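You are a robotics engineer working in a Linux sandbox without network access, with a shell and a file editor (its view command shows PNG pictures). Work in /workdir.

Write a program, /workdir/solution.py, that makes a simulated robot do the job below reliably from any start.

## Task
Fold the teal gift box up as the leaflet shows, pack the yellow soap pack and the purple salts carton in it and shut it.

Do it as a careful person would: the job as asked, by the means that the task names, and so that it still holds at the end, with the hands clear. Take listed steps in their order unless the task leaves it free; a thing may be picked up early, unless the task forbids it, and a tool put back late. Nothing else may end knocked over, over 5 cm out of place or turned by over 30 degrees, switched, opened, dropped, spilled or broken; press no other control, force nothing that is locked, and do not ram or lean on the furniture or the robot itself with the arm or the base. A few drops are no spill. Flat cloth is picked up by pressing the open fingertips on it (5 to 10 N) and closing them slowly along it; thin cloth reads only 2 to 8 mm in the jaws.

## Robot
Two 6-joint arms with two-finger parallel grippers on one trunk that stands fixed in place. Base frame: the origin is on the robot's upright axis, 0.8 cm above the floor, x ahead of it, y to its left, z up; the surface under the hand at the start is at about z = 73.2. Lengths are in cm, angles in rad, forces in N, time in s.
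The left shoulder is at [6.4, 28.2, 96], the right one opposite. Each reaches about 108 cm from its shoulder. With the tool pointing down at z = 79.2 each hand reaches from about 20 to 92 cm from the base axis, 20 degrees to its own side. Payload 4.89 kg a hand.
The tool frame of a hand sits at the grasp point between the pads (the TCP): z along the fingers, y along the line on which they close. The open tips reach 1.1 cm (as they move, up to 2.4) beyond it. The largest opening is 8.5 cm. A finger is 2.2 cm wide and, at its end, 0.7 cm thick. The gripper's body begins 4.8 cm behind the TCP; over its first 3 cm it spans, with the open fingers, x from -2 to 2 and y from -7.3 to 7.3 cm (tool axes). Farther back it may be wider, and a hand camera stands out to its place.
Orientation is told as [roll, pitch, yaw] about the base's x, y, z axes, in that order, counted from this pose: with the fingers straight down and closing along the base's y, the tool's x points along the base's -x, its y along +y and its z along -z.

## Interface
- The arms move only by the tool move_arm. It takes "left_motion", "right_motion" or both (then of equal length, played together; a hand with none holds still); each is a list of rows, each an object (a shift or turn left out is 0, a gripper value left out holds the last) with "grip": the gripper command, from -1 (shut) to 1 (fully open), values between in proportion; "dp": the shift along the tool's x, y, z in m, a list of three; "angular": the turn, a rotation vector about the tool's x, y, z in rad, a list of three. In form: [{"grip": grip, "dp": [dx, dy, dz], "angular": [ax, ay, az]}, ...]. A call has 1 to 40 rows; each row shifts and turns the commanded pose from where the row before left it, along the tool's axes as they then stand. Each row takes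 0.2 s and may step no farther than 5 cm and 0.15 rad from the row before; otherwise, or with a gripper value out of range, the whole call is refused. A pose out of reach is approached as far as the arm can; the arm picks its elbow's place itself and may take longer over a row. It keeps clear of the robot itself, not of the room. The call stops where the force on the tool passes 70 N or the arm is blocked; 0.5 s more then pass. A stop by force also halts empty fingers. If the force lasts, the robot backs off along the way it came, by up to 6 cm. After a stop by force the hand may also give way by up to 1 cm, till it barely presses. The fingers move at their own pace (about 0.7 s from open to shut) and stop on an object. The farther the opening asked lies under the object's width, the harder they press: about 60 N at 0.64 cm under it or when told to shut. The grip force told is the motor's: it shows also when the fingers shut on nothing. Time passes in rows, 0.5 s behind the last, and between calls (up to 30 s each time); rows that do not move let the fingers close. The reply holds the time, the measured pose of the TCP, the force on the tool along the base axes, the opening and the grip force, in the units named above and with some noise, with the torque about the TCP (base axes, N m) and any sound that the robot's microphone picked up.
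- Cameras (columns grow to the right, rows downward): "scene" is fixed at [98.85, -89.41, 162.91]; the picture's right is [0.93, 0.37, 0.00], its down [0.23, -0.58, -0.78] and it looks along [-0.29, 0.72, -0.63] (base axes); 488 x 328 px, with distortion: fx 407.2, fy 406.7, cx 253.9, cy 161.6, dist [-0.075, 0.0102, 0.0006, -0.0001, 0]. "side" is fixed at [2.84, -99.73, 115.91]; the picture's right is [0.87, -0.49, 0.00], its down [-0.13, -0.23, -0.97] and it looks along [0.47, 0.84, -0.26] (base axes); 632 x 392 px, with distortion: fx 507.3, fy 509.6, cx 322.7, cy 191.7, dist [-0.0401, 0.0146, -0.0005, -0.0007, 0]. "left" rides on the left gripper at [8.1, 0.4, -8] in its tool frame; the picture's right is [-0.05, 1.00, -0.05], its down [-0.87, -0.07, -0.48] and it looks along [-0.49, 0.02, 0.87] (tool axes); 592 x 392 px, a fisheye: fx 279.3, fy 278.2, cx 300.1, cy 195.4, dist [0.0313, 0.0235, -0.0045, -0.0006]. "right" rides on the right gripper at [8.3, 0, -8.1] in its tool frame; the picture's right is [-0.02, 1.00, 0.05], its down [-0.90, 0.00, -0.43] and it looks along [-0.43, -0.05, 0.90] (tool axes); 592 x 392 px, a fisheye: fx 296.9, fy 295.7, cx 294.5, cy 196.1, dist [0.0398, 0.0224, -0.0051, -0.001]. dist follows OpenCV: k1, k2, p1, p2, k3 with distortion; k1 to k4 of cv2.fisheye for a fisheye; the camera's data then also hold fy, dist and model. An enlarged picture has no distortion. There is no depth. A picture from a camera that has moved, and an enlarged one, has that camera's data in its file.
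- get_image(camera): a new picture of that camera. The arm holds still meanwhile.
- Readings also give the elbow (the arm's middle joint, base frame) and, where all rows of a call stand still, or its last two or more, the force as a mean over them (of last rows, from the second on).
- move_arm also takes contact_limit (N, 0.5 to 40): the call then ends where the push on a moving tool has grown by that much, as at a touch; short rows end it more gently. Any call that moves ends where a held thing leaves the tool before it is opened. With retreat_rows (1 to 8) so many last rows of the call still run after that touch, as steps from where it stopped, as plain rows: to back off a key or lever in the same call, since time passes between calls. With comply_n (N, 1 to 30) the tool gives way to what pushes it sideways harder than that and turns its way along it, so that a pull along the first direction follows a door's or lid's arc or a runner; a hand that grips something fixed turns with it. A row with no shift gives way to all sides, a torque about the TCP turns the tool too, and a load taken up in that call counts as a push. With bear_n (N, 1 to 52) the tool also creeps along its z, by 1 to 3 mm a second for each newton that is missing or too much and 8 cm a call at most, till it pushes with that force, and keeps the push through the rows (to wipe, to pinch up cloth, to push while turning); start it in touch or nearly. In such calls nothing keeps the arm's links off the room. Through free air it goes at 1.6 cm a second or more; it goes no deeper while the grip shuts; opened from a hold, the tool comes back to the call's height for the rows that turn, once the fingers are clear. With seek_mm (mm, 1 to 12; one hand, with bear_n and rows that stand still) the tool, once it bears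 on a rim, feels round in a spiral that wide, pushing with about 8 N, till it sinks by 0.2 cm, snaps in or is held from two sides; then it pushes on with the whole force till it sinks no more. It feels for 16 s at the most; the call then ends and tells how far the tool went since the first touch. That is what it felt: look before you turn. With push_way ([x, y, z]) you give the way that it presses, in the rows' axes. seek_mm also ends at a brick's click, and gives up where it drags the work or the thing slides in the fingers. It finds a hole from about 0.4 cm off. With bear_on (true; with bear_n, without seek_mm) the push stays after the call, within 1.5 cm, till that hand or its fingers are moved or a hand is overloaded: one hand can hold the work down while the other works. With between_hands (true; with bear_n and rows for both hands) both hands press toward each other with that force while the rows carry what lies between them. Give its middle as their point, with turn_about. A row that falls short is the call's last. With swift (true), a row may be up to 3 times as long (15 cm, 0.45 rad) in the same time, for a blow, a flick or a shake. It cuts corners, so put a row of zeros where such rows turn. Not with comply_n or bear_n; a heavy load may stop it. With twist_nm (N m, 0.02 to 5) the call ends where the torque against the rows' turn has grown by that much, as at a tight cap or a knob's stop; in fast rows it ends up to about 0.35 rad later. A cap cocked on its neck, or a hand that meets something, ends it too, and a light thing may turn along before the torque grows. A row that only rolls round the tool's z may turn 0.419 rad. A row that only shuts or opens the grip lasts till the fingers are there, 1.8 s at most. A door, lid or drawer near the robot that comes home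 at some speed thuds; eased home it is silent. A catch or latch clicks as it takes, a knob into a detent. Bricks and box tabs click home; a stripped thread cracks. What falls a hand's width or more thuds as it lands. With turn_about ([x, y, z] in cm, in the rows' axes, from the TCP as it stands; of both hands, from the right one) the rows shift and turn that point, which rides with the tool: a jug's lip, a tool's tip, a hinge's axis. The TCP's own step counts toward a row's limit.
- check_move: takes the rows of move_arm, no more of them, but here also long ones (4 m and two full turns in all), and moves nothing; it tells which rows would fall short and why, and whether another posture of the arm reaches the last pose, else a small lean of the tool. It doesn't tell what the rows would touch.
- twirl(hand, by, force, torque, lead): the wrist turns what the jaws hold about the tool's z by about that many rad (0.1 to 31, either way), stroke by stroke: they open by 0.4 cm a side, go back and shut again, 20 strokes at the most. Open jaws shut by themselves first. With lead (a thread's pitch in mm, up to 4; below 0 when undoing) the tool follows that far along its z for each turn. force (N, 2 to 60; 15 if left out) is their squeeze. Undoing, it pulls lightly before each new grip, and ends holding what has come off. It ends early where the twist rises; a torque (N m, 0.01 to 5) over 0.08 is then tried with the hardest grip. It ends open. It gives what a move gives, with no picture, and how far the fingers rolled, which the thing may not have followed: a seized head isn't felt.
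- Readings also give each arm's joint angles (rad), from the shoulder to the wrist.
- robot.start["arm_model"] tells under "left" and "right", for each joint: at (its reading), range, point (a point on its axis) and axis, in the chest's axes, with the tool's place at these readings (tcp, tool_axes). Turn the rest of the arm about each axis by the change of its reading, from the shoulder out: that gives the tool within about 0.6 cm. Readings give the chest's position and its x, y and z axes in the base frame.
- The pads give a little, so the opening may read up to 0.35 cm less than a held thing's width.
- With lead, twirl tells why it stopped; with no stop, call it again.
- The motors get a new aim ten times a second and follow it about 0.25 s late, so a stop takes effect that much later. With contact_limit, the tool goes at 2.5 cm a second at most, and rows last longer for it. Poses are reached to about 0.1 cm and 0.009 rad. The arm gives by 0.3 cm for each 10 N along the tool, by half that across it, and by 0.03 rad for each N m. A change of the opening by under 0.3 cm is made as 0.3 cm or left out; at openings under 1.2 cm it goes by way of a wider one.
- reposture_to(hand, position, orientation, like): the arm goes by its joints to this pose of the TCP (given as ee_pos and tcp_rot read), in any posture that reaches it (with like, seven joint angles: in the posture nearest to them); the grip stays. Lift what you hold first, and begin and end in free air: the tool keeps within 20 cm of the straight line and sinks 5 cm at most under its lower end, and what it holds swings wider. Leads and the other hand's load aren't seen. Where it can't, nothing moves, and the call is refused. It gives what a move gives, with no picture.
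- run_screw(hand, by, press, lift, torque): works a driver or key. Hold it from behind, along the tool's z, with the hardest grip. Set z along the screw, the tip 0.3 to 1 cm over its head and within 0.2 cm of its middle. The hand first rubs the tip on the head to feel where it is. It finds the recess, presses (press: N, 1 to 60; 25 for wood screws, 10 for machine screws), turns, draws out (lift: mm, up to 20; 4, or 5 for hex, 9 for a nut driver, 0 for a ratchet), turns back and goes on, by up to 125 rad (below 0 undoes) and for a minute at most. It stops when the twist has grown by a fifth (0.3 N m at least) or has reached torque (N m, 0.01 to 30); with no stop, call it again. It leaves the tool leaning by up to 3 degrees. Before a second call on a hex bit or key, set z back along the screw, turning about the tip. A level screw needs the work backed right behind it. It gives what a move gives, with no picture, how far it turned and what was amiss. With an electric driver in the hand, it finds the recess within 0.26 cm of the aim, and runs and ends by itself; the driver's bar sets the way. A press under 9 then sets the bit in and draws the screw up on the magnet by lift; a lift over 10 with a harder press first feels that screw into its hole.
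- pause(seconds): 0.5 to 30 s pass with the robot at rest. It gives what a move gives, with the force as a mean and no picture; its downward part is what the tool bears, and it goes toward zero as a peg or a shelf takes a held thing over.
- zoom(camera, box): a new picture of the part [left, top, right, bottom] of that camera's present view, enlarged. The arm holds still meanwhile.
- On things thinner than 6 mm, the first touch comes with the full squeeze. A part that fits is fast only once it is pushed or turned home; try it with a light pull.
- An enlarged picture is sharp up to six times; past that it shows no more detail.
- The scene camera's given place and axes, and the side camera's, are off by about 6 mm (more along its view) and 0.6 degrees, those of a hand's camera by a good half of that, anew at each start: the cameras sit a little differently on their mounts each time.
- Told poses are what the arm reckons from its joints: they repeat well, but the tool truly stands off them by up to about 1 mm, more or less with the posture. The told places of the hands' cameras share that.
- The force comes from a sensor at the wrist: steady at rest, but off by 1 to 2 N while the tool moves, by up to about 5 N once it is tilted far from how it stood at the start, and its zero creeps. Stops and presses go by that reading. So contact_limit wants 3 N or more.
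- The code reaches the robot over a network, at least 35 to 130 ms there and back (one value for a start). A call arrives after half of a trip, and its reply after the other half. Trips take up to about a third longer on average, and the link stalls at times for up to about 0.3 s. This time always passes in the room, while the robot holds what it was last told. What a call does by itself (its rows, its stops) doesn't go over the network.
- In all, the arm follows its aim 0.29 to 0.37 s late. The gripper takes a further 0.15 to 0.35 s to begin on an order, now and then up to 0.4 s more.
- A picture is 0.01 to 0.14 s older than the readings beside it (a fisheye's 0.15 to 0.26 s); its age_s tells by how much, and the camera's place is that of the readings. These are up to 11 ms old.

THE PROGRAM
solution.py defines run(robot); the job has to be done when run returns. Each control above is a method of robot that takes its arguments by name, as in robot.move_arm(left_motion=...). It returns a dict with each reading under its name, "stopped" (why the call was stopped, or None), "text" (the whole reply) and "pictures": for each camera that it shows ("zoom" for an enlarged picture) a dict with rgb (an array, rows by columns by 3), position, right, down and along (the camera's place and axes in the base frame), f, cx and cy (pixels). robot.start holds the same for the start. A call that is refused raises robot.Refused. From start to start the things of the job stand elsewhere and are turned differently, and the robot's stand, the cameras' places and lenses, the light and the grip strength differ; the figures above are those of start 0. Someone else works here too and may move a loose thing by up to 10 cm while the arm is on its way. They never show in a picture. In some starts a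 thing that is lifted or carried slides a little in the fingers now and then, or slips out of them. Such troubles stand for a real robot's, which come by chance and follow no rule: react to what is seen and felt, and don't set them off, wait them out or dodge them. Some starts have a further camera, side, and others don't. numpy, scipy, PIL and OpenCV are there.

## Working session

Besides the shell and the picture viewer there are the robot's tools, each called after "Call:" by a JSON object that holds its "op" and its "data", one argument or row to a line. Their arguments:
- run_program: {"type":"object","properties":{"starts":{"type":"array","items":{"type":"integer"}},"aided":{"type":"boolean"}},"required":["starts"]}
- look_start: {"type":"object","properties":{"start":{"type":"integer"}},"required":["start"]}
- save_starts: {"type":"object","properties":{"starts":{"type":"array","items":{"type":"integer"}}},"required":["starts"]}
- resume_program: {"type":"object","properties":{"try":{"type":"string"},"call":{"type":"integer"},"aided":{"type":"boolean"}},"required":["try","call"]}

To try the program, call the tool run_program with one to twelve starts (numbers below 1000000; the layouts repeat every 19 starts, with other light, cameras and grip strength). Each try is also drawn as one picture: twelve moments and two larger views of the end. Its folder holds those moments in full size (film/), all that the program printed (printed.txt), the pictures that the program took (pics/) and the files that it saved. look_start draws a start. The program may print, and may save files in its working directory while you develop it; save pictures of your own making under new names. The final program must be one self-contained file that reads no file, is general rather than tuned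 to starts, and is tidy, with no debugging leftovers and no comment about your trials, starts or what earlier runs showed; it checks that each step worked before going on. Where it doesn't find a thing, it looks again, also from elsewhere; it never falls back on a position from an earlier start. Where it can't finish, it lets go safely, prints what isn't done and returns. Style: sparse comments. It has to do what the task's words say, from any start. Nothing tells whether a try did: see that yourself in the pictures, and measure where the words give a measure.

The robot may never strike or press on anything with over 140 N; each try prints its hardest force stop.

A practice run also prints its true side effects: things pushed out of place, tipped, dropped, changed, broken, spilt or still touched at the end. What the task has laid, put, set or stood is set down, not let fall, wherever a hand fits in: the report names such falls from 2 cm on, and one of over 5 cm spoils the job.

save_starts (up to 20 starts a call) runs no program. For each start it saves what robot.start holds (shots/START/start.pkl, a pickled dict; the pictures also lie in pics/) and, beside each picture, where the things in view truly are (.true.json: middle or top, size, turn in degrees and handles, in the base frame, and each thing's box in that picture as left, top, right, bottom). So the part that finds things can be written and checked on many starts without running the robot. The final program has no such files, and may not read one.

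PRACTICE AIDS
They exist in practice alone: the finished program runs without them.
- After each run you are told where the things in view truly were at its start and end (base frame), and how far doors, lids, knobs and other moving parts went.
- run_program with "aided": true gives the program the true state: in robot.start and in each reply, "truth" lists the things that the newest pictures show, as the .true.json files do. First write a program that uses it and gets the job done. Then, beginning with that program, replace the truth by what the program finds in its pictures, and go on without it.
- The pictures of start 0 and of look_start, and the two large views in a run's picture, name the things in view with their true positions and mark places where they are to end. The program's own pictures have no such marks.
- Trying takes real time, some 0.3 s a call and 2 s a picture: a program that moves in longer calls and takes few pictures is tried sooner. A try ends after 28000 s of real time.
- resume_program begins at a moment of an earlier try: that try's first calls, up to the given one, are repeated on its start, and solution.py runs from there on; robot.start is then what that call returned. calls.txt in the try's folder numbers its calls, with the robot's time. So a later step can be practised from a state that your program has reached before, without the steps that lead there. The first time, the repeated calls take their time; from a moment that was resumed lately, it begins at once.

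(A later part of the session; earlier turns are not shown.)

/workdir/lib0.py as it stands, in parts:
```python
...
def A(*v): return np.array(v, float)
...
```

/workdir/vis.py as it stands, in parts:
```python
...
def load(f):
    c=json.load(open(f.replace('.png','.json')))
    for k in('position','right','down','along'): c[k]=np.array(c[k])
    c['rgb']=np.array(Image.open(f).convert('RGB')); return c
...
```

View /workdir/pics/a.png

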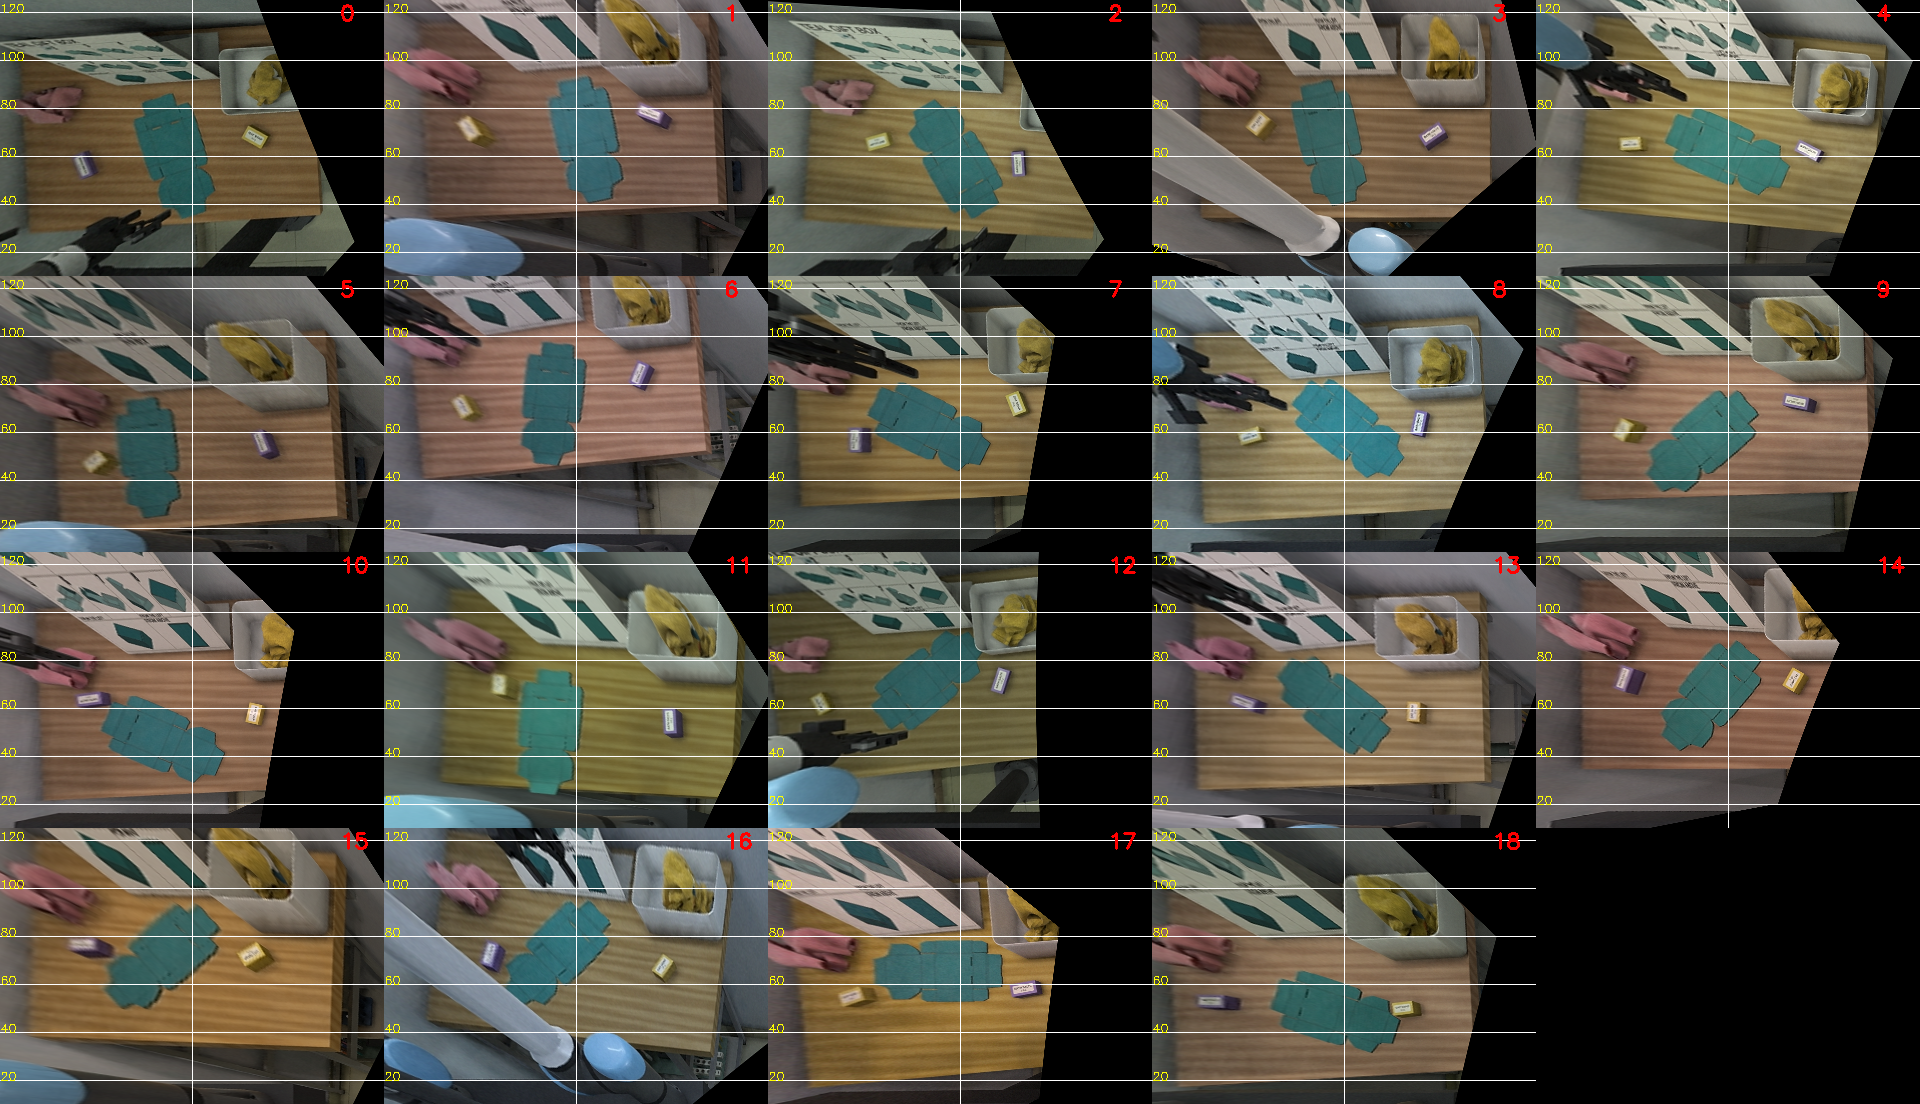

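```bash
cd /workdir; cat > lsim.py <<'E'
"""Own rough model of box + grippers, with the same call interface, for checking paths offline."""
import numpy as np, mujoco, pickle, cv2
from scipy.spatial.transform import Rotation as Rot
from PIL import Image
R0=np.diag([-1.,1,-1]); A=lambda *v:np.array(v,float)
def mir(p): return [(-x,y) for x,y in p]
def flip(p): return [(x,-y) for x,y in p]
def rc(w,a,b,w2=None): w2=w if w2 is None else w2; return [(-w,a),(w,a),(w2,b),(-w2,b)]
EAR=[(7.48,7.33),(12.33,7.33),(12.33,11.3),(11.3,13.3),(7.48,13.3)]
SIDE=[(7.15,-7.33),(12.47,-7.33),(12.47,7.33),(7.15,7.33)]
WING=[(6.71,13.55),(8.3,14.1),(9.3,15.2),(10.4,16.8),(11.25,18.5),(11.25,24.8),(6.71,26.55)]
PAN={'left side':(None,(-7.15,0),(0,1),mir(SIDE),14.66),'right side':(None,(7.15,0),(0,-1),SIDE,14.66),
'left back ear':('left side',(0,7.33),(1,0),mir(EAR),4.85),'right back ear':('right side',(0,7.33),(1,0),EAR,4.85),
'left front ear':('left side',(0,-7.33),(-1,0),flip(mir(EAR)),4.85),'right front ear':('right side',(0,-7.33),(-1,0),flip(EAR),4.85),
'front wall':(None,(0,-7.65),(-1,0),rc(7.3,-7.65,-12.96),14.3),'wall top':('front wall',(0,-12.96),(-1,0),rc(6.9,-12.96,-13.63),13.8),
'inner wall':('wall top',(0,-13.63),(-1,0),rc(6.9,-13.63,-18.75,6.6),13.8),
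'back wall':(None,(0,7.65),(1,0),rc(7.15,7.65,12.98),14.3),'lid':('back wall',(0,12.98),(1,0),rc(6.75,12.98,27.28),13.5),
'left lid wing':('lid',(-6.71,0),(0,1),mir(WING),13),'right lid wing':('lid',(6.71,0),(0,-1),WING,13),
'lid flap':('lid',(0,27.28),(1,0),rc(6.2,27.28,31.68,5.1),12.4)}
S=lambda v:' '.join('%g'%(x/100) for x in np.ravel(v))
AM=pickle.load(open('/workdir/shots/0/start.pkl','rb'))['arm_model']
def fk(h,q):
    m=AM[h]; R=np.eye(3); t=A(0,0,96); P=[];X=[]
    for i in range(7):
        p=np.array(m['point'][i]);a=np.array(m['axis'][i]); P.append(R@p+t); X.append(R@a)
        Q=Rot.from_rotvec(a*(q[i]-m['at'][i])).as_matrix(); t=t+R@(p-Q@p); R=R@Q
    return R@np.array(m['tcp'])+t,R@np.array(m['tool_axes']).T,np.array(P),np.array(X)
def ik(h,p,R,q):
    rg=np.array(AM[h]['range'])
    for it in range(25):
        t,Q,P,X=fk(h,q); e=np.r_[(p-t)/30,Rot.from_matrix(R@Q.T).as_rotvec()]
        if np.abs(e).max()<1e-3: break
        J=np.vstack([np.cross(X,t-P).T/30,X.T]); q=np.clip(q+J.T@np.linalg.solve(J@J.T+1e-4*np.eye(6),e),rg[:,0],rg[:,1])
    return q,np.abs(e).max(),P,X
def ext(w): return 1.1+np.sqrt(5.75**2-(w/2-.57)**2)-4.4
class Refused(Exception): pass
class Sim:
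    Refused=Refused
    def __init__(s,box=(58,-6,0),z=74.4,items=((60,42,20),(60,-42,60)),muf=0.8,mut=0.35,muc=0.35,E=48,tau=0.0135,angles=None,verbose=True):
        s.z=z; s.E=np.radians(E); s.verbose=verbose; meshes=''; s.frames=[]; s.n=0
        def geom(n,poly):
            nonlocal meshes; k=n.replace(' ','_'); meshes+=f'<mesh name="{k}" vertex="{S([(x,y,zz) for x,y in poly for zz in(-.15,.15)])}"/>'
            return f'<geom name="{n}" type="mesh" mesh="{k}" density="170" friction="{muc}" rgba=".2 .6 .6 1" contype="1" conaffinity="7"/>'
        def kids(par): return ''.join(f'<body name="{n}"><joint name="{n}" pos="{S(list(v[1])+[0])}" axis="{v[2][0]} {v[2][1]} 0" armature="2e-5" damping="{0.0006*v[4]}"/>{geom(n,v[3])}{kids(n)}</body>' for n,v in PAN.items() if v[0]==par)
        w=f'<body name="box" pos="{S([box[0],box[1],z+.15])}" euler="0 0 {box[2]}"><joint type="free" armature="0.0005"/>{geom("base",rc(7.15,-7.65,7.65))}{kids(None)}</body>'
        s.items={'yellow soap pack':(9.1,5.8,2.0),'purple salts carton':(10,5,1.9)}
        for (n,sz),it,col in zip(s.items.items(),items,('.8 .7 .1','.4 .2 .6')):
            w+=f'<body name="{n}" pos="{S([it[0],it[1],z+sz[2]/2])}" euler="0 0 {it[2]}"><freejoint/><geom name="{n}" type="box" size="{S(np.array(sz)/2)}" mass=".1" friction="{muc}" rgba="{col} 1" contype="1" conaffinity="7"/></body>'
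        meshes+=f'<mesh name="fol" vertex="{S([(x*k,y,zz) for k in(-1,1) for x,y,zz in((.7,.6,.4),(.7,1.05,.4),(.7,1.25,0),(1.35,.1,-3.2),(1.35,1.4,-2.7),(1.35,2.9,-3.5),(1.35,3.0,-4.4),(1.35,.3,-4))])}"/>'
        act=eq=''
        for h,ct in(('left',2),('right',4)):
            c=f'contype="{ct}" conaffinity="0" rgba=".25 .25 .28 1" priority="1" friction="{muf}"'; f=''
            for k,e in(('a',0),('b',180)):
                f+=f'<body name="{h}{k}" euler="0 0 {e}" gravcomp="1"><joint name="{h}{k}" type="slide" axis="0 1 0" armature="0.5" damping="120"/><geom name="{h}_pad{k}" type="box" pos="{S([0,.36,-.775])}" size="{S([1.1,.36,1.875])}" mass=".02" {c} condim="4"/><geom name="{h}_fol{k}" type="mesh" mesh="fol" mass=".02" {c}/></body>'
                f+=f'<geom name="{h}_cpl{k}" type="box" pos="0 .01 0" euler="1 0 0" size="{S([1.35,.6,2.9])}" mass=".01" {c}/><geom name="{h}_spr{k}" type="box" pos="0 .01 0" euler="1 0 0" size="{S([1.8,.6,2.2])}" mass=".01" {c}/>'
                act+=f'<position name="{h}{k}" joint="{h}{k}" kp="19000" forcerange="-55 55"/>'
            eq+=f'<joint joint1="{h}a" joint2="{h}b" solref=".004 1"/>'
            w+=f'''<body name="{h}" gravcomp="1"><joint name="{h}" type="free"/><inertial pos="0 0 0" mass="2" diaginertia=".01 .01 .01"/>{f}
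<geom name="{h}_palm" type="box" pos="{S([0,0,-7.4])}" size="{S([2,3,2.6])}" {c}/><geom name="{h}_body" type="cylinder" pos="{S([0,0,-20])}" size="{S([3.9,10.3])}" {c}/>
<geom name="{h}_blk" type="box" pos="{S([-4.2,0,-10.3])}" size="{S([1.3,1.8,2])}" {c}/><geom name="{h}_cam" type="box" pos="{S([8.5,0,-9.9])}" euler="0 -27 0" size="{S([1.4,2.2,1.4])}" {c}/>
<geom type="box" size=".12 .12 .3" contype="0" conaffinity="8" group="4"/></body>'''
            for i in range(5): w+=f'<body name="{h}_l{i}" mocap="true"><geom name="{h}_l{i}" type="capsule" size="{S([(6,21),(4.5,19.6),(4.2,9),(4.2,6.5),(6.2,7)][i])}" contype="0" conaffinity="0" rgba=".7 .7 .75 1"/></body>'
        s.m=m=mujoco.MjModel.from_xml_string(f'<mujoco><option timestep=".001" integrator="implicitfast" cone="elliptic" impratio="10"><flag multiccd="enable" midphase="disable"/></option><default><geom solref=".003 1" solimp=".97 .995 .0005"/></default><asset>{meshes}</asset><worldbody><geom name="table" type="plane" size="2 2 .1" pos="0 0 {z/100}" friction="{mut}" rgba=".7 .5 .3 1" contype="1" conaffinity="7"/>{w}</worldbody><equality>{eq}</equality><actuator>{act}</actuator></mujoco>')
        s.d=d=mujoco.MjData(m); s.J=np.array([m.joint(n).id for n in PAN]); s.qa=m.jnt_qposadr[s.J]
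        s.ty=np.array([v[4]*tau for v in PAN.values()]); s.p=np.zeros(len(PAN)); s.pm=s.p.copy(); s.lock=np.zeros(len(PAN),bool); s.ix={n:i for i,n in enumerate(PAN)}
        for n,a in (angles or {}).items(): i=s.ix[n]; s.p[i]=s.pm[i]=d.qpos[s.qa[i]]=np.radians(a)
        s.cmd={'left':(A(57,25,100),R0),'right':(A(55,-20,100),R0)}; s.w={h:8.5 for h in s.cmd}; s.wn=dict(s.w); s.q={h:np.array(AM[h]['at']) for h in s.cmd}; s.F={}
        for h,(p,R) in s.cmd.items():
            d.joint(h).qpos[:]=np.r_[p/100,Rot.from_matrix(R).as_quat(scalar_first=True)]
            for k in 'ab': d.joint(h+k).qpos[:]=.0425
        s.G={h:[g for g in range(m.ngeom) if m.geom(g).name.startswith(h+'_')] for h in s.cmd}
        s.seen={}; s.gap=(99,); s.snd=''; mujoco.mj_forward(m,d); s.play(s.cmd,s.cmd,.1); s.start=s.reply(); s.start['pictures']={}
    def play(s,a,b,T):
        m,d=s.m,s.d; n=int(round(T/.01)); tr={}
        for h in a:
            f=np.arange(1,n+1)[:,None]/n; tr[h]=((a[h][0]+(b[h][0]-a[h][0])*f)/100,(Rot.from_matrix(a[h][1])*Rot.from_rotvec(Rot.from_matrix(a[h][1].T@b[h][1]).as_rotvec()*f)).as_quat(scalar_first=True),(b[h][0]-a[h][0])/100/T)
            j=m.joint(h); m.dof_damping[j.dofadr[0]:j.dofadr[0]+6]=[200]*3+[1.5]*3
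        e=np.zeros(3)
        for i in range(n):
            for h in a:
                q=d.joint(h).qpos; B=d.body(h); mujoco.mju_subQuat(e,tr[h][1][i],q[3:]); F=3000*(tr[h][0][i]-q[:3]); s.F[h]=-F
                B.xfrc_applied[:3]=F+200*tr[h][2]; B.xfrc_applied[3:]=B.xmat.reshape(3,3)@e*33
                s.wn[h]+=np.clip(s.w[h]-s.wn[h],-.12,.12)
                for k in 'ab': d.actuator(h+k).ctrl=s.wn[h]/200
                if i%4==0:
                    w=np.clip(d.joint(h+'a').qpos[0]*200,0,8.5); dz=ext(w)-1.1; t=(8.5-w)/8.5*.8
                    for k,sg in(('a',1),('b',-1)):
                        m.body(h+k).pos[2]=dz/100
                        for g,u,v,f in(('cpl',A(3.06+3.18*np.cos(t-.13),-8.35+3.18*np.sin(t-.13)),A(w/2+2.55,-4+dz),.5),('spr',A(1.32,-7.75),A(w/2+.75,-3.35+dz),.3)):
                            G=m.geom(f'{h}_{g}{k}'); c=u+(v-u)*f; G.pos[:]=0,sg*c[0]/100,c[1]/100; an=-sg*np.arctan2(*(v-u))/2; G.quat[:]=np.cos(an),np.sin(an),0,0
            th=d.qpos[s.qa]; Ee=s.E/np.radians(48)*np.minimum(np.radians(48),np.radians(14)+.62*s.pm)
            s.p=np.where(s.lock,np.pi/2,np.clip(s.p,th-Ee,th+Ee)); s.pm=np.maximum(s.pm,abs(s.p)); m.jnt_stiffness[s.J]=np.where(s.lock,3,s.ty/Ee); m.qpos_spring[s.qa]=s.p
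            for grp in(('front wall','wall top','inner wall'),('back wall','lid')):
                ii=[s.ix[k] for k in grp]
                if not s.lock[ii[0]] and abs(th[ii[0]]-np.pi/2)<.08 and abs(np.sum(th[ii]-np.pi/2))<.06: s.lock[ii]=True; s.snd='sound: a click'
            mujoco.mj_step(m,d,10)
        f=np.zeros(6); cur={}
        for i in range(d.ncon):
            c=d.contact[i]; k=tuple(sorted((m.geom(c.geom1).name,m.geom(c.geom2).name))); mujoco.mj_contactForce(m,d,i,f)
            if 'table' not in k or '_' in k[0]: cur[k]=cur.get(k,0)+f[0]
        for k,v in cur.items(): s.seen[k]=max(s.seen.get(k,0),v)
        for h in a:
            q,er,P,X=ik(h,*b[h],s.q[h]); s.q[h]=q
            if er>.01: s.seen[(h,'UNREACHABLE')]=1+er
            if abs(np.sin(q[5]))<.3: s.seen[(h,'SINGULAR')]=1
            sg=np.sign((P[1]-P[0])@X[1])*X[1]; u=(P[5]-P[6]); u-=X[6]*(u@X[6]); u/=np.linalg.norm(u); el=P[3]+sg*((P[1]-P[3])@sg)
            for i,(p0,p1) in enumerate(((P[1],el),(P[3],P[4]),(P[4]-sg*4,P[5]),(P[5]+u*3,P[5]-u*10),(P[3],el))):
                k=m.body(f'{h}_l{i}').mocapid[0]; d.mocap_pos[k]=(p0+p1)/200; mujoco.mju_quatZ2Vec(d.mocap_quat[k],p1-p0)
        mujoco.mj_kinematics(m,d)
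        for g in s.G['left']:
            for k in s.G['right']:
                if np.linalg.norm(d.geom_xpos[g]-d.geom_xpos[k])-m.geom_rbound[g]-m.geom_rbound[k]<.05:
                    s.gap=min(s.gap,(round(100*mujoco.mj_geomDistance(m,d,g,k,.2,None),1),m.geom(g).name,m.geom(k).name))
    def reply(s,stopped=None):
        d=s.d; r={'stopped':stopped,'time_s':round(d.time,1),'text':s.snd,'pictures':{}}; s.snd=''
        for h in s.cmd:
            B=d.body(h); r[h+'_ee_pos']=np.round(B.xpos*100,2).tolist(); r[h+'_tcp_rot']=Rot.from_matrix(B.xmat.reshape(3,3)@R0.T).as_euler('xyz').tolist()
            r[h+'_force']=r[h+'_mean force']=np.round(s.F[h],1).tolist(); r[h+'_grip_width']=round(float(d.joint(h+'a').qpos[0]*200),2); r[h+'_joint angles']=s.q[h].tolist(); r[h+'_grip_force']=abs(float(d.actuator(h+'a').force[0]))
        T=[]
        for n,k in[('teal gift box','box')]+[(n,n) for n in s.items]:
            B=d.body(k); R=B.xmat.reshape(3,3); T.append({'name':n,'centre':np.round(B.xpos*100,2).tolist(),'yaw':round(float(np.degrees(np.arctan2(R[1,0],R[0,0]))),1),'tilt':round(np.degrees(np.arccos(min(1,R[2,2])))),'foot_top_z':[s.z,0],'size':s.items.get(n)})
        r['truth']=T+[{'name':'teal gift box '+n,'now':float(np.degrees(d.qpos[s.qa[i]]))} for n,i in s.ix.items()]
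        return r
    def move_arm(s,left_motion=None,right_motion=None,contact_limit=None,swift=False,**kw):
        M={h:v for h,v in(('left',left_motion),('right',right_motion)) if v}; n={len(v) for v in M.values()}; assert len(n)==1 and 1<=max(n)<=40; stop=None; F0=dict(s.F); s.n+=1; k=3 if swift else 1
        for i in range(max(n)):
            b=dict(s.cmd); T=.2
            for h,v in M.items():
                r=v[i]; p,R=b[h]; dp=np.array(r.get('dp',[0,0,0]))*100; an=np.array(r.get('angular',[0,0,0.]))
                assert np.linalg.norm(dp)<=5*k and (np.linalg.norm(an)<=.15*k or (np.abs(an[:2]).max()<1e-6 and abs(an[2])<=.419 and not dp.any())),r
                b[h]=(p+R@dp,R@Rot.from_rotvec(an).as_matrix())
                if 'grip' in r:
                    assert abs(r['grip'])<=1; s.w[h]=(r['grip']+1)*4.25-(.3 if r['grip']==-1 and s.d.joint(h+'a').qpos[0]>1 else 0)
                    if not dp.any() and not an.any(): T=max(T,abs(s.w[h]-s.wn[h])/12+.2)
            s.play(s.cmd,b,T); s.cmd=b
            if s.film and i%s.film==s.film-1: s.snap()
            if contact_limit and any(np.linalg.norm(s.F[h]-F0[h])>contact_limit for h in M): stop=f'stopped in row {i+1}'; break
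        s.play(s.cmd,s.cmd,.5); return s.reply(stop)
    film=0
    def report(s):
        t='      ~ '+', '.join(f'{a}/{b} {v:.0f}' for (a,b),v in s.seen.items() if v>.5)+(f' GAP{s.gap}' if s.gap[0]<4 else ''); s.seen={}; s.gap=(99,); return t.replace('left','L').replace('right','R')
    def pause(s,seconds): s.play(s.cmd,s.cmd,.3); s.d.time+=seconds-.3; return s.reply()
    def get_image(s,camera): r=s.reply(); r['pictures']={camera:None}; return r
    view=((-45,-12,30),(0,0,4),420)
    def snap(s):
        m,d=s.m,s.d; at=d.body('box').xpos+np.array(s.view[1])/100; eye=at+np.array(s.view[0])/100; W,H=320,240
        z=(at-eye)/np.linalg.norm(at-eye); x=np.cross(z,[0,0,1]); x/=np.linalg.norm(x); y=np.cross(z,x); u,v=np.meshgrid(np.arange(W)-W/2,np.arange(H)-H/2)
        V=(z*s.view[2]+u[...,None]*x+v[...,None]*y).reshape(-1,3); V/=np.linalg.norm(V,axis=1)[:,None]; g=np.zeros(W*H,np.int32); ds=np.zeros(W*H); N=np.zeros(W*H*3)
        mujoco.mj_multiRay(m,d,eye,V.ravel(),np.array([1,1,1,0,0,0],np.uint8),1,-1,g,ds,N,W*H,5.)
        im=(m.geom_rgba[g,:3]*(.75+.45*N.reshape(-1,3)@A(-.4,-.55,.73))[:,None]*255).clip(0,255).astype(np.uint8).reshape(H,W,3); g=g.reshape(H,W)
        im[1:][g[1:]!=g[:-1]]=20; im[:,1:][g[:,1:]!=g[:,:-1]]=20; cv2.putText(im,f'{d.time:.1f}',(2,12),0,.4,(255,255,255)); s.frames.append(im)
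    def save(s,f='pics/l.png',cols=4):
        F=s.frames+[s.frames[0]*0]*(-len(s.frames)%cols); Image.fromarray(np.vstack([np.hstack(F[i:i+cols]) for i in range(0,len(F),cols)])).save(f)
if __name__=='__main__':
    import time; s=Sim(); t=time.time(); s.move_arm(right_motion=[{'dp':[0,.01,.02],'grip':-1}]*10); print(time.time()-t); s.snap(); print(time.time()-t); s.save(cols=1); print(s.report())
E
python3 lsim.py
```

```text
0.5011229515075684
0.5451643466949463
      ~ 
```

```bash
cd /workdir; mkdir -p src; cat > src/a_core.py <<'E'
"""Fold the teal gift box as the leaflet shows, pack the soap and the salts in it and shut it.

Lengths are in cm and angles in degrees. The box frame has its origin on the table under the middle
of the box's floor, u across the box (away from the robot), v toward the lid and z up.
"""
import cv2
import numpy as np
from scipy import ndimage
from scipy.optimize import least_squares
from scipy.spatial.transform import Rotation

HANDS = ('left', 'right')
DOWN = np.diag([-1.0, 1.0, -1.0])
UP = np.array([0.0, 0.0, 1.0])
MAX_OPENING = 8.5
PAD_HALF = 1.1
PAD_THICK = 0.7
CARD = 0.3


class Failed(Exception):
    pass


def vec(*values):
    return np.array(values, float)


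def sin(a):
    return np.sin(np.radians(a))


def cos(a):
    return np.cos(np.radians(a))


def heading(a):
    return vec(cos(a), sin(a), 0)


def bearing(v):
    return np.degrees(np.arctan2(v[1], v[0]))


def wrap(a, period=360):
    return (a + period / 2) % period - period / 2


def turn(axis, a):
    return cv2.Rodrigues(np.radians(a) * np.asarray(axis, float))[0]


def tool(camera, lean=0, toward=None):
    """Fingers down with the camera on the side `camera`, then the wrist leant over toward `toward`."""
    toward = camera if toward is None else toward
    return turn(heading(toward + 90), lean) @ turn(UP, camera - 180) @ DOWN


def tip_reach(opening):
    """How far the fingertips stand beyond the TCP; they swing on links."""
    return np.sqrt(5.75 ** 2 - (opening / 2 - 0.57) ** 2) - 3.28


TIP = tip_reach(0)


class Arms:
    """Turns paths of absolute poses into rows, and keeps track of the commanded poses."""

    def __init__(self, robot):
        self.robot = robot
        self.reply = robot.start
        self.aim = {h: self.pose(h) for h in HANDS}
        self.heard = ''

    def pose(self, hand):
        rot = Rotation.from_euler('xyz', self.reply[hand + '_tcp_rot']).as_matrix()
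        return np.array(self.reply[hand + '_ee_pos'], float), rot @ DOWN

    def force(self, hand):
        return np.array(self.reply.get(hand + '_mean force', self.reply[hand + '_force']), float)

    def opening(self, hand):
        return self.reply[hand + '_grip_width']

    def wait(self, seconds):
        self.reply = self.robot.pause(seconds=seconds)
        self.heard = self.reply['text']

    @staticmethod
    def split(hand, rot):
        """A rotation as the tool's lean and its yaw, the yaw counted within the wrist's range."""
        axis = np.cross(-UP, rot[:, 2])
        size = np.linalg.norm(axis)
        lean = axis / max(size, 1e-9) * np.degrees(np.arctan2(size, -rot[2, 2]))
        middle = -20 if hand == 'left' else 20
        return lean, middle + wrap(bearing(turn(lean, 1).T @ -rot[:, 0]) - middle)

    def sample(self, hand, path, step, swing):
        poses = []
        p0, r0 = self.aim[hand]
        for p1, r1, *own_step in path:
            (lean0, yaw0), (lean1, yaw1) = self.split(hand, r0), self.split(hand, r1)
            angle = np.hypot(np.linalg.norm(lean1 - lean0), yaw1 - yaw0)
            n = int(np.ceil(max(1, np.linalg.norm(p1 - p0) / (own_step or [step])[0], angle / swing)))
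            while True:
                parts = np.linspace(0, 1, n + 1)
                rots = [turn(lean0 + (lean1 - lean0) * f, 1) @ turn(UP, yaw0 + (yaw1 - yaw0) * f) @ DOWN
                        for f in parts]
                if min(np.trace(a.T @ b) for a, b in zip(rots, rots[1:])) >= 1 + 2 * cos(swing + 0.05):
                    break
                n += 1
            poses += [(p0 + (p1 - p0) * f, r) for f, r in zip(parts[1:], rots[1:])]
            p0, r0 = p1, r1
        return poses

    def play(self, paths, openings=None, step=4.0, swift=False, **options):
        """Runs one path a hand. Returns False where the robot stopped short."""
        openings = openings or {}
        tracks = {h: self.sample(h, path, step, 17 if swift else 8.4) for h, path in paths.items()}
        count = max(len(t) for t in tracks.values())
        if swift:
            options['swift'] = True
        self.heard = ''
        for first in range(0, count, 40):
            motions, ends = {}, {}
            for hand, track in tracks.items():
                p0, r0 = self.aim[hand]
                rows = []
                for i in range(first, min(count, first + 40)):
                    p1, r1 = track[min(i, len(track) - 1)]
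                    rows.append({'dp': np.round(r0.T @ (p1 - p0) / 100, 7).tolist(),
                                 'angular': np.round(Rotation.from_matrix(r0.T @ r1).as_rotvec(), 7).tolist()})
                    p0, r0 = p1, r1
                if first == 0 and openings.get(hand) is not None:
                    rows[0]['grip'] = float(np.clip(2 * openings[hand] / MAX_OPENING - 1, -1, 1))
                motions[hand + '_motion'] = rows
                ends[hand] = (p0, r0)
            self.reply = self.robot.move_arm(**motions, **options)
            self.aim.update(ends)
            self.heard += self.reply['text']
            if self.reply['stopped']:
                for hand in tracks:
                    self.aim[hand] = self.pose(hand)
                return False
        return True

    def move(self, hand, path, opening=None, **options):
        return self.play({hand: path}, {hand: opening}, **options)

    def shifted(self, hand, by):
        return self.aim[hand][0] + by, self.aim[hand][1]

    def shift(self, hand, by, **options):
        return self.move(hand, [self.shifted(hand, by)], **options)

    def set_opening(self, hand, opening):
        return self.move(hand, [self.aim[hand]], opening)


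E
cat > src/c_fold.py <<'E'
HALF_U, HALF_V, WALL = 7.15, 7.65, 5.32
EAR_V = 7.33
TOP_STRIP, INNER = 0.68, 5.15
LID, LID_HALF, WING, FLAP = 14.3, 6.71, 4.54, 4.4
LID_START = HALF_V + WALL
LEADING = vec(-PAD_HALF, 0, TIP)
HEEL = vec(PAD_HALF, 0, TIP)


class Folder:
    """The strokes that fold the card, in the box frame. One hand holds the card down, the other folds."""

    def __init__(self, arms):
        self.arms = arms
        self.origin, self.axes = np.zeros(3), np.eye(3)
        self.front, self.back = HANDS

    def set_frame(self, origin, yaw):
        along = heading(yaw + 90)
        across = heading(yaw) * np.sign(along[1])
        self.origin, self.axes = np.array(origin, float), np.column_stack([across, along, UP])
        self.front, self.back = ('right', 'left') if along[1] > 0 else ('left', 'right')

    def at(self, point, rot, part=vec(0, 0, TIP), step=None):
        """The TCP's pose that puts `part` of the tool on `point` of the box frame."""
        pose = (self.origin + self.axes @ (point - rot @ part),
                self.axes @ rot * vec(1, np.sign(np.linalg.det(self.axes)), 1))
        return pose if step is None else pose + (step,)

    def tip(self, hand, part=vec(0, 0, TIP)):
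        p, rot = self.arms.pose(hand)
        return self.axes.T @ (p + rot @ part - self.origin)

    def push(self, hand):
        return -self.axes.T @ self.arms.force(hand)

    def raised(self, hand, height):
        p, rot = self.arms.aim[hand]
        return p + UP * max(0.0, self.origin[2] + height + TIP - p[2]), rot

    def stroke(self, hand, path, opening=None, step=1.0):
        if not self.arms.move(hand, path, opening, step=step):
            raise Failed('the %s hand was stopped: %s' % (hand, self.arms.reply['stopped']))

    def travel(self, goals, openings=None, height=8.0):
        """Up to a clear height, then across to above each hand's goal."""
        paths = {}
        for hand, (p, rot, *_) in goals.items():
            start = self.raised(hand, height)
            paths[hand] = [start, start, (p + UP * max(0.0, self.origin[2] + height + TIP - p[2]), rot)]
        if not self.arms.play(paths, openings or dict.fromkeys(goals, 0), step=5, swift=True):
            raise Failed('a hand was stopped on its way: %s' % self.arms.reply['stopped'])

    def rest_pose(self, hand):
        return self.at(vec(-4, -24 if hand == self.front else 36, 16), tool(180))

    def hold_pose(self, hand, u, v, z=CARD, lean=30, skew=0):
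        side = 270 + skew if hand == self.front else 90 - skew
        return self.at(vec(u, v, z), tool(side, lean), HEEL)

    def hold(self, hand, pose, newtons=22):
        """Presses the shut fingertips down at `pose`."""
        p, rot = pose
        idle = self.push(hand)[2]
        self.stroke(hand, [(p + UP * 0.8, rot, 3), (p - UP * (0.1 + newtons / 22), rot, 0.5)])
        missing = newtons - (idle - self.push(hand)[2])
        if abs(missing) > 0.3 * newtons:
            self.stroke(hand, [self.arms.shifted(hand, -UP * np.clip(missing / 22, -0.8, 0.8))], step=0.4)

    def edge_pose(self, hinge, out, length):
        return self.at(hinge + heading(out) * (length + 0.7), tool(out), LEADING)

    def lift_edge(self, hand, hinge, out, length, to=48, newtons=9):
        """Presses on the cut edge of a flat panel and swings it up, so that a finger gets under it.

        Returns how much farther out than expected the edge was felt.
        """
        way, rot = heading(out), tool(out)
        idle = self.push(hand)
        depth = 0.45
        self.stroke(hand, [self.at(hinge + way * (length + 0.7) + UP * 0.8, rot, LEADING, 3),
                           self.at(hinge + way * (length + 0.7) - UP * 0.06, rot, LEADING, 0.3),
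                           self.at(hinge + way * (length - depth) - UP * 0.06, rot, LEADING, 0.25)])
        felt = (idle - self.push(hand)) @ way
        offset = (self.tip(hand, LEADING) - hinge) @ way - length + 0.02 * felt
        depth += np.clip((newtons - felt) / 20, -0.3, 0.45)
        path = [self.at(hinge + way * (length - depth) - UP * 0.06, rot, LEADING, 0.15)]
        for a in np.linspace(0, to, 13):
            r = length - depth - 0.002 * a
            path.append(self.at(hinge + way * r * cos(a) + UP * (r * sin(a) - 0.03), rot, LEADING))
        self.stroke(hand, path)
        return offset if felt > 3 else 0.0

    def bend_pose(self, hinge, out, length, a):
        """The finger's narrow side against the outside of a panel that stands at the angle a."""
        way = heading(out)
        along, outside = way * cos(a) + UP * sin(a), way * sin(a) - UP * cos(a)
        lean = np.interp(a, [15, 55], [0, 22])
        lap = 1.15
        rim = hinge + UP * CARD / 2 + along * length + outside * CARD / 2
        if a + lean >= 90:
            return self.at(rim - along * lap, tool(out, lean), LEADING)
        rim = rim - way * np.interp(a, [40, 65], [0.2, 0])
        return self.at(rim, tool(out, lean), LEADING - vec(0, 0, min(lap, rim[2] - 0.05)))

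    def bend(self, hand, hinge, out, length, now, to, dwell=0):
        """Folds a panel that rests at the angle `now` over to `to` and lets it spring back."""
        way = heading(out)
        start = max(14, now - 15)
        first = self.bend_pose(hinge, out, length, start)
        clear = first[0] + self.axes @ way * 0.9
        above = vec(*clear[:2], max(clear[2], self.arms.aim[hand][0][2]))
        angles = np.linspace(start, to, int((to - start) / 9) + 2)
        arc = [self.bend_pose(hinge, out, length, a) for a in angles]
        back = [self.bend_pose(hinge, out, length, a) + (2,) for a in np.linspace(to, 66, 6)]
        self.stroke(hand, [(above, first[1], 2), (clear, first[1], 1.5)] + arc + [arc[-1]] * (2 + dwell) + back)

    def ear_pose(self, su, sv, a, z=1.2, gap=0.0):
        along = vec(-su * sin(a), sv * cos(a), 0)
        outside = vec(su * cos(a), sv * sin(a), 0)
        point = vec(su * HALF_U, sv * EAR_V, z) + along * 4.2 + outside * (CARD / 2 + gap)
        return self.at(point, tool(bearing(outside), 8), LEADING)

    def bend_ear(self, hand, su, sv, now, to):
        start = max(0, now - 12)
        arc = [self.ear_pose(su, sv, a) for a in np.linspace(start, to, int((to - start) / 8) + 2)]
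        back = [self.ear_pose(su, sv, a) for a in np.linspace(to, 76, int((to - 76) / 8) + 2)]
        self.stroke(hand, [self.ear_pose(su, sv, start, gap=0.8) + (2.5,)] + arc + [arc[-1]] * 2 + back)


E
cat > src/x_truth.py <<'E'
SH={'left side':'Ls','right side':'Rs','left front ear':'Lfe','right front ear':'Rfe','left back ear':'Lbe','right back ear':'Rbe','front wall':'F','wall top':'T','inner wall':'I','back wall':'B','lid':'lid','left lid wing':'Lw','right lid wing':'Rw','lid flap':'fl'}
import sys
np.set_printoptions(precision=2,suppress=True,linewidth=200)
class Spy:
    """development only: logs every call with the true state"""
    def __init__(s,robot):
        s.robot=robot; s.Refused=robot.Refused; s.start=robot.start; s.th={}; s.last={}; s.note(robot.start); s.local=hasattr(robot,'report'); s.log=sys.stdout if s.local else open('log.txt','w'); s.n=0; s.quiet=False
    def note(s,r):
        for t in r.get('truth') or []: s.th[t['name'].replace('teal gift box ', '')] = t
    def say(s,*a): print(*a,file=s.log,flush=True)
    def ang(s,n): return s.th[n]['now']
    def __getattr__(s,name):
        def f(**kw):
            r=getattr(s.robot,name)(**kw); s.note(r); s.n+=1
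            if name in('move_arm','pause') and not s.quiet:
                fr=sys._getframe(1); names=[]
                while fr: names.append(fr.f_code.co_name); fr=fr.f_back
                tag=[n for n in names if n not in('play','move','stroke','shift','wait','set_opening')][0]
                o=f"{s.n} {tag} t={r['time_s']:.0f}"
                if 'teal gift box' in s.th:
                    b=s.th['teal gift box']; cur={v:round(s.th[k]['now']) for k,v in SH.items() if k in s.th}; cur['box']='%.1f,%.1f,%.0f'%(*b['centre'][:2],b['yaw'])+(' TILT%d'%b['tilt'] if b['tilt'] else '')
                    for k,v in (('yellow soap pack','soap'),('purple salts carton','salts')):
                        if k in s.th: cur[v]='%.1f,%.1f,%.1f,%.0f'%(*s.th[k]['centre'],s.th[k]['yaw'])+(' TILT%d'%s.th[k]['tilt'] if s.th[k].get('tilt') else '')
                    o+=''.join(f' {k}={v}' for k,v in cur.items() if s.last.get(k,0)!=v); s.last=cur
                for h in HANDS:
                    F=np.array(r.get(h+'_mean force',r[h+'_force']))
                    if np.linalg.norm(F)>3 and (h+'_motion' in kw or name=='pause'): o+=f' {h[0]}F=%.0f,%.0f,%.0f'%tuple(F)
                    if h+'_motion' in kw and 0.05<r[h+'_grip_width']<8.3: o+=f" w={r[h+'_grip_width']}"
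                ex=[l for l in r['text'].split('\n') if l and not l.startswith(('left_','right_','chest','time_s','left joints','right joints'))]
                s.say(o+(' !! '+' | '.join(ex)[:260] if ex else '')+(' STOP' if r['stopped'] else '')+(s.robot.report()[4:] if s.local else ''))
            return r
        return f
E
cat > src/t1.py <<'E'
def run(robot):
    spy=Spy(robot); arms=Arms(spy); f=Folder(arms)
    if len(spy.th)<16: spy.get_image(camera='scene'); spy.get_image(camera='side')
    def frame():
        b=spy.th['teal gift box']; yaw=b['yaw']
        if 'pivot' in spy.th['back wall'] and abs(spy.ang('back wall'))<1: yaw=bearing(np.array(spy.th['lid flap']['pivot'])-spy.th['front wall']['pivot'])-90
        f.set_frame([*b['centre'][:2],74.4],yaw)
    frame()
    nm=lambda su:'right' if su*np.linalg.det(f.axes)>0 else 'left'
    def panel(worker,holder,hp,name,hinge,out,L,to,want):
        f.travel({worker:f.edge_pose(hinge,out,L),holder:hp}); f.hold(holder,hp)
        off=f.lift_edge(worker,hinge,out,L); spy.say('off',round(off,2))
        f.bend(worker,hinge,out,L,16,to)
        for i in range(2):
            e=want-spy.ang(name)
            if e<2.5: break
            to+=e; f.bend(worker,hinge,out,L,spy.ang(name),to)
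    for su in (1,-1):
        frame(); panel(f.back,f.front,f.hold_pose(f.front,-su*1.5,0,skew=-su*15),nm(su)+' side',vec(su*HALF_U,0,0),90-90*su,WALL,138,89)
    for sv,worker,holder in ((1,f.back,f.front),(-1,f.front,f.back)):
        frame(); hp=f.hold_pose(holder,0,-sv*2.5)
        f.travel({worker:f.ear_pose(-1,sv,0,gap=.8)}); f.travel({holder:hp}); f.hold(holder,hp)
        for su in (-1,1):
            if su==1: f.travel({worker:f.ear_pose(su,sv,0,gap=.8)})
            n=nm(su)+(' back ear' if sv>0 else ' front ear'); to=135
            f.bend_ear(worker,su,sv,0,to)
            for i in range(2):
                e=91-spy.ang(n)
                if e<2.5: break
                to+=e; f.bend_ear(worker,su,sv,spy.ang(n),to)
    f.travel({f.front:f.rest_pose(f.front)})
E
cat > loc.py <<'E'
import sys,lsim
def load(*fs):
    g={}; exec(compile(''.join(open(f'src/{f}.py').read() for f in fs),'sol','exec'),g); return g
if __name__=='__main__':
    s=lsim.Sim(**eval(sys.argv[2] if len(sys.argv)>2 else '{}'))
    if len(sys.argv)>3: exec(sys.argv[3])
    try: load('a_core','c_fold','x_truth',sys.argv[1])['run'](s)
    finally: s.snap(); s.save(cols=min(5,len(s.frames)))
E
time python3 loc.py t1
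```

```text
1 travel t=4 box=58.0,-6.0,0 soap=60.0,42.0,75.4,20 salts=60.0,-42.0,75.3,60  ~ 
2 hold t=6 rF=-0,-0,32  ~ base/R_pada 19, base/R_padb 19
3 hold t=7 rF=-0,-0,18  ~ base/R_pada 12, base/R_padb 12
4 lift_edge t=9 box=57.9,-6.0,-0 lF=10,-0,1  ~ base/R_pada 9, base/R_padb 11, L_pada/table 2, L_padb/table 2, L_pada/R side 5, L_padb/R side 5
5 lift_edge t=13 Rs=44 box=57.8,-6.0,-0 lF=13,0,7  ~ L_padb/table 1, base/R_pada 10, base/R_padb 13, L_pada/R side 7, L_padb/R side 7
off 0.09
6 bend t=19 Rs=85 box=57.8,-6.0,0  ~ base/R_pada 9, base/R_padb 13, L_pada/R side 4, L_padb/R side 4, base/R back ear 8, base/R front ear 7, back wall/R back ear 5, front wall/R front ear 4 GAP(0.0, 'L_blk', 'R_blk')
7 bend t=23 Rs=88  ~ base/R_pada 8, base/R_padb 11, L_pada/R side 6, L_padb/R side 6, base/R back ear 28, base/R front ear 27, back wall/R back ear 10, front wall/R front ear 9 GAP(0.0, 'L_pada', 'R_cplb')
8 travel t=26  ~  GAP(-4.0, 'L_body', 'R_blk')
9 hold t=28 rF=0,-0,32  ~ base/R_pada 19, base/R_padb 18
10 hold t=29 rF=0,-0,18  ~ base/R_pada 12, base/R_padb 11
11 lift_edge t=32 box=57.9,-6.0,0 lF=-10,-0,1  ~ base/R_pada 11, base/R_padb 9, L_pada/table 2, L_padb/table 2, L side/L_pada 5, L side/L_padb 5
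12 lift_edge t=35 Ls=44 box=58.0,-6.0,0 lF=-12,0,6  ~ L_pada/table 1, base/R_pada 13, base/R_padb 10, L side/L_pada 7, L side/L_padb 7
off 0.08
13 bend t=41 Ls=85  ~ base/R_pada 13, base/R_padb 9, L side/L_pada 4, L side/L_padb 4, base/L back ear 7, base/L front ear 7, back wall/L back ear 4, front wall/L front ear 4 GAP(0.0, 'L_cplb', 'R_blk')
14 bend t=45 Ls=88  ~ base/R_pada 11, base/R_padb 8, L side/L_pada 6, L side/L_padb 6, base/L back ear 28, base/L front ear 27, back wall/L back ear 10, front wall/L front ear 9 GAP(0.0, 'L_fola', 'R_cpla')
15 travel t=47  ~ base/R_pada 10, base/R_padb 8
16 travel t=48  ~ 
17 hold t=50 rF=-0,-0,32  ~ base/R_pada 18, base/R_padb 19
18 hold t=51 rF=-0,-0,18  ~ base/R_pada 11, base/R_padb 12
19 bend_ear t=58 Lbe=87  ~ base/R_pada 9, base/R_padb 9, L back ear/L_padb 2, L back ear/L_pada 1
20 bend_ear t=63 Lbe=90  ~ base/R_pada 9, base/R_padb 9, L back ear/L_padb 2, L back ear/L_pada 1 GAP(0.0, 'L_fola', 'R_fola')
21 travel t=65  ~ base/R_pada 9, base/R_padb 9
22 bend_ear t=72 Rbe=87  ~ base/R_pada 9, base/R_padb 9, L_pada/R back ear 2, L_padb/R back ear 1 GAP(0.0, 'L_fola', 'R_folb')
23 bend_ear t=77 Rbe=90  ~ base/R_pada 9, base/R_padb 9, L_pada/R back ear 2, L_padb/R back ear 1 GAP(0.0, 'L_cplb', 'R_fola')
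24 travel t=79  ~ 
25 travel t=81  ~ 
26 hold t=83 lF=0,0,32  ~ base/L_pada 19, base/L_padb 20
27 hold t=84 lF=0,0,18  ~ base/L_pada 11, base/L_padb 12
28 bend_ear t=91 Lfe=87  ~ base/L_pada 10, base/L_padb 10, L front ear/R_pada 2, L front ear/R_padb 1 GAP(0.0, 'L_padb', 'R_cplb')
29 bend_ear t=96 Lfe=91  ~ base/L_pada 10, base/L_padb 10, L front ear/R_pada 2, L front ear/R_padb 1 GAP(0.0, 'L_folb', 'R_cplb')
30 travel t=98 box=58.0,-6.0,-0  ~ base/L_pada 10, base/L_padb 10
31 bend_ear t=105 Rfe=86 box=58.0,-6.0,0  ~ base/L_pada 10, base/L_padb 10, R front ear/R_padb 2, R front ear/R_pada 1 GAP(0.0, 'L_fola', 'R_cpla')
32 bend_ear t=110 Rfe=91 box=58.0,-5.9,0  ~ base/L_pada 10, base/L_padb 10, R front ear/R_padb 1, R front ear/R_pada 1 GAP(0.0, 'L_palm', 'R_cpla')
33 travel t=112  ~ base/L_pada 10, base/L_padb 10
real	0m24.102s
user	0m24.168s
sys	0m0.088s
```

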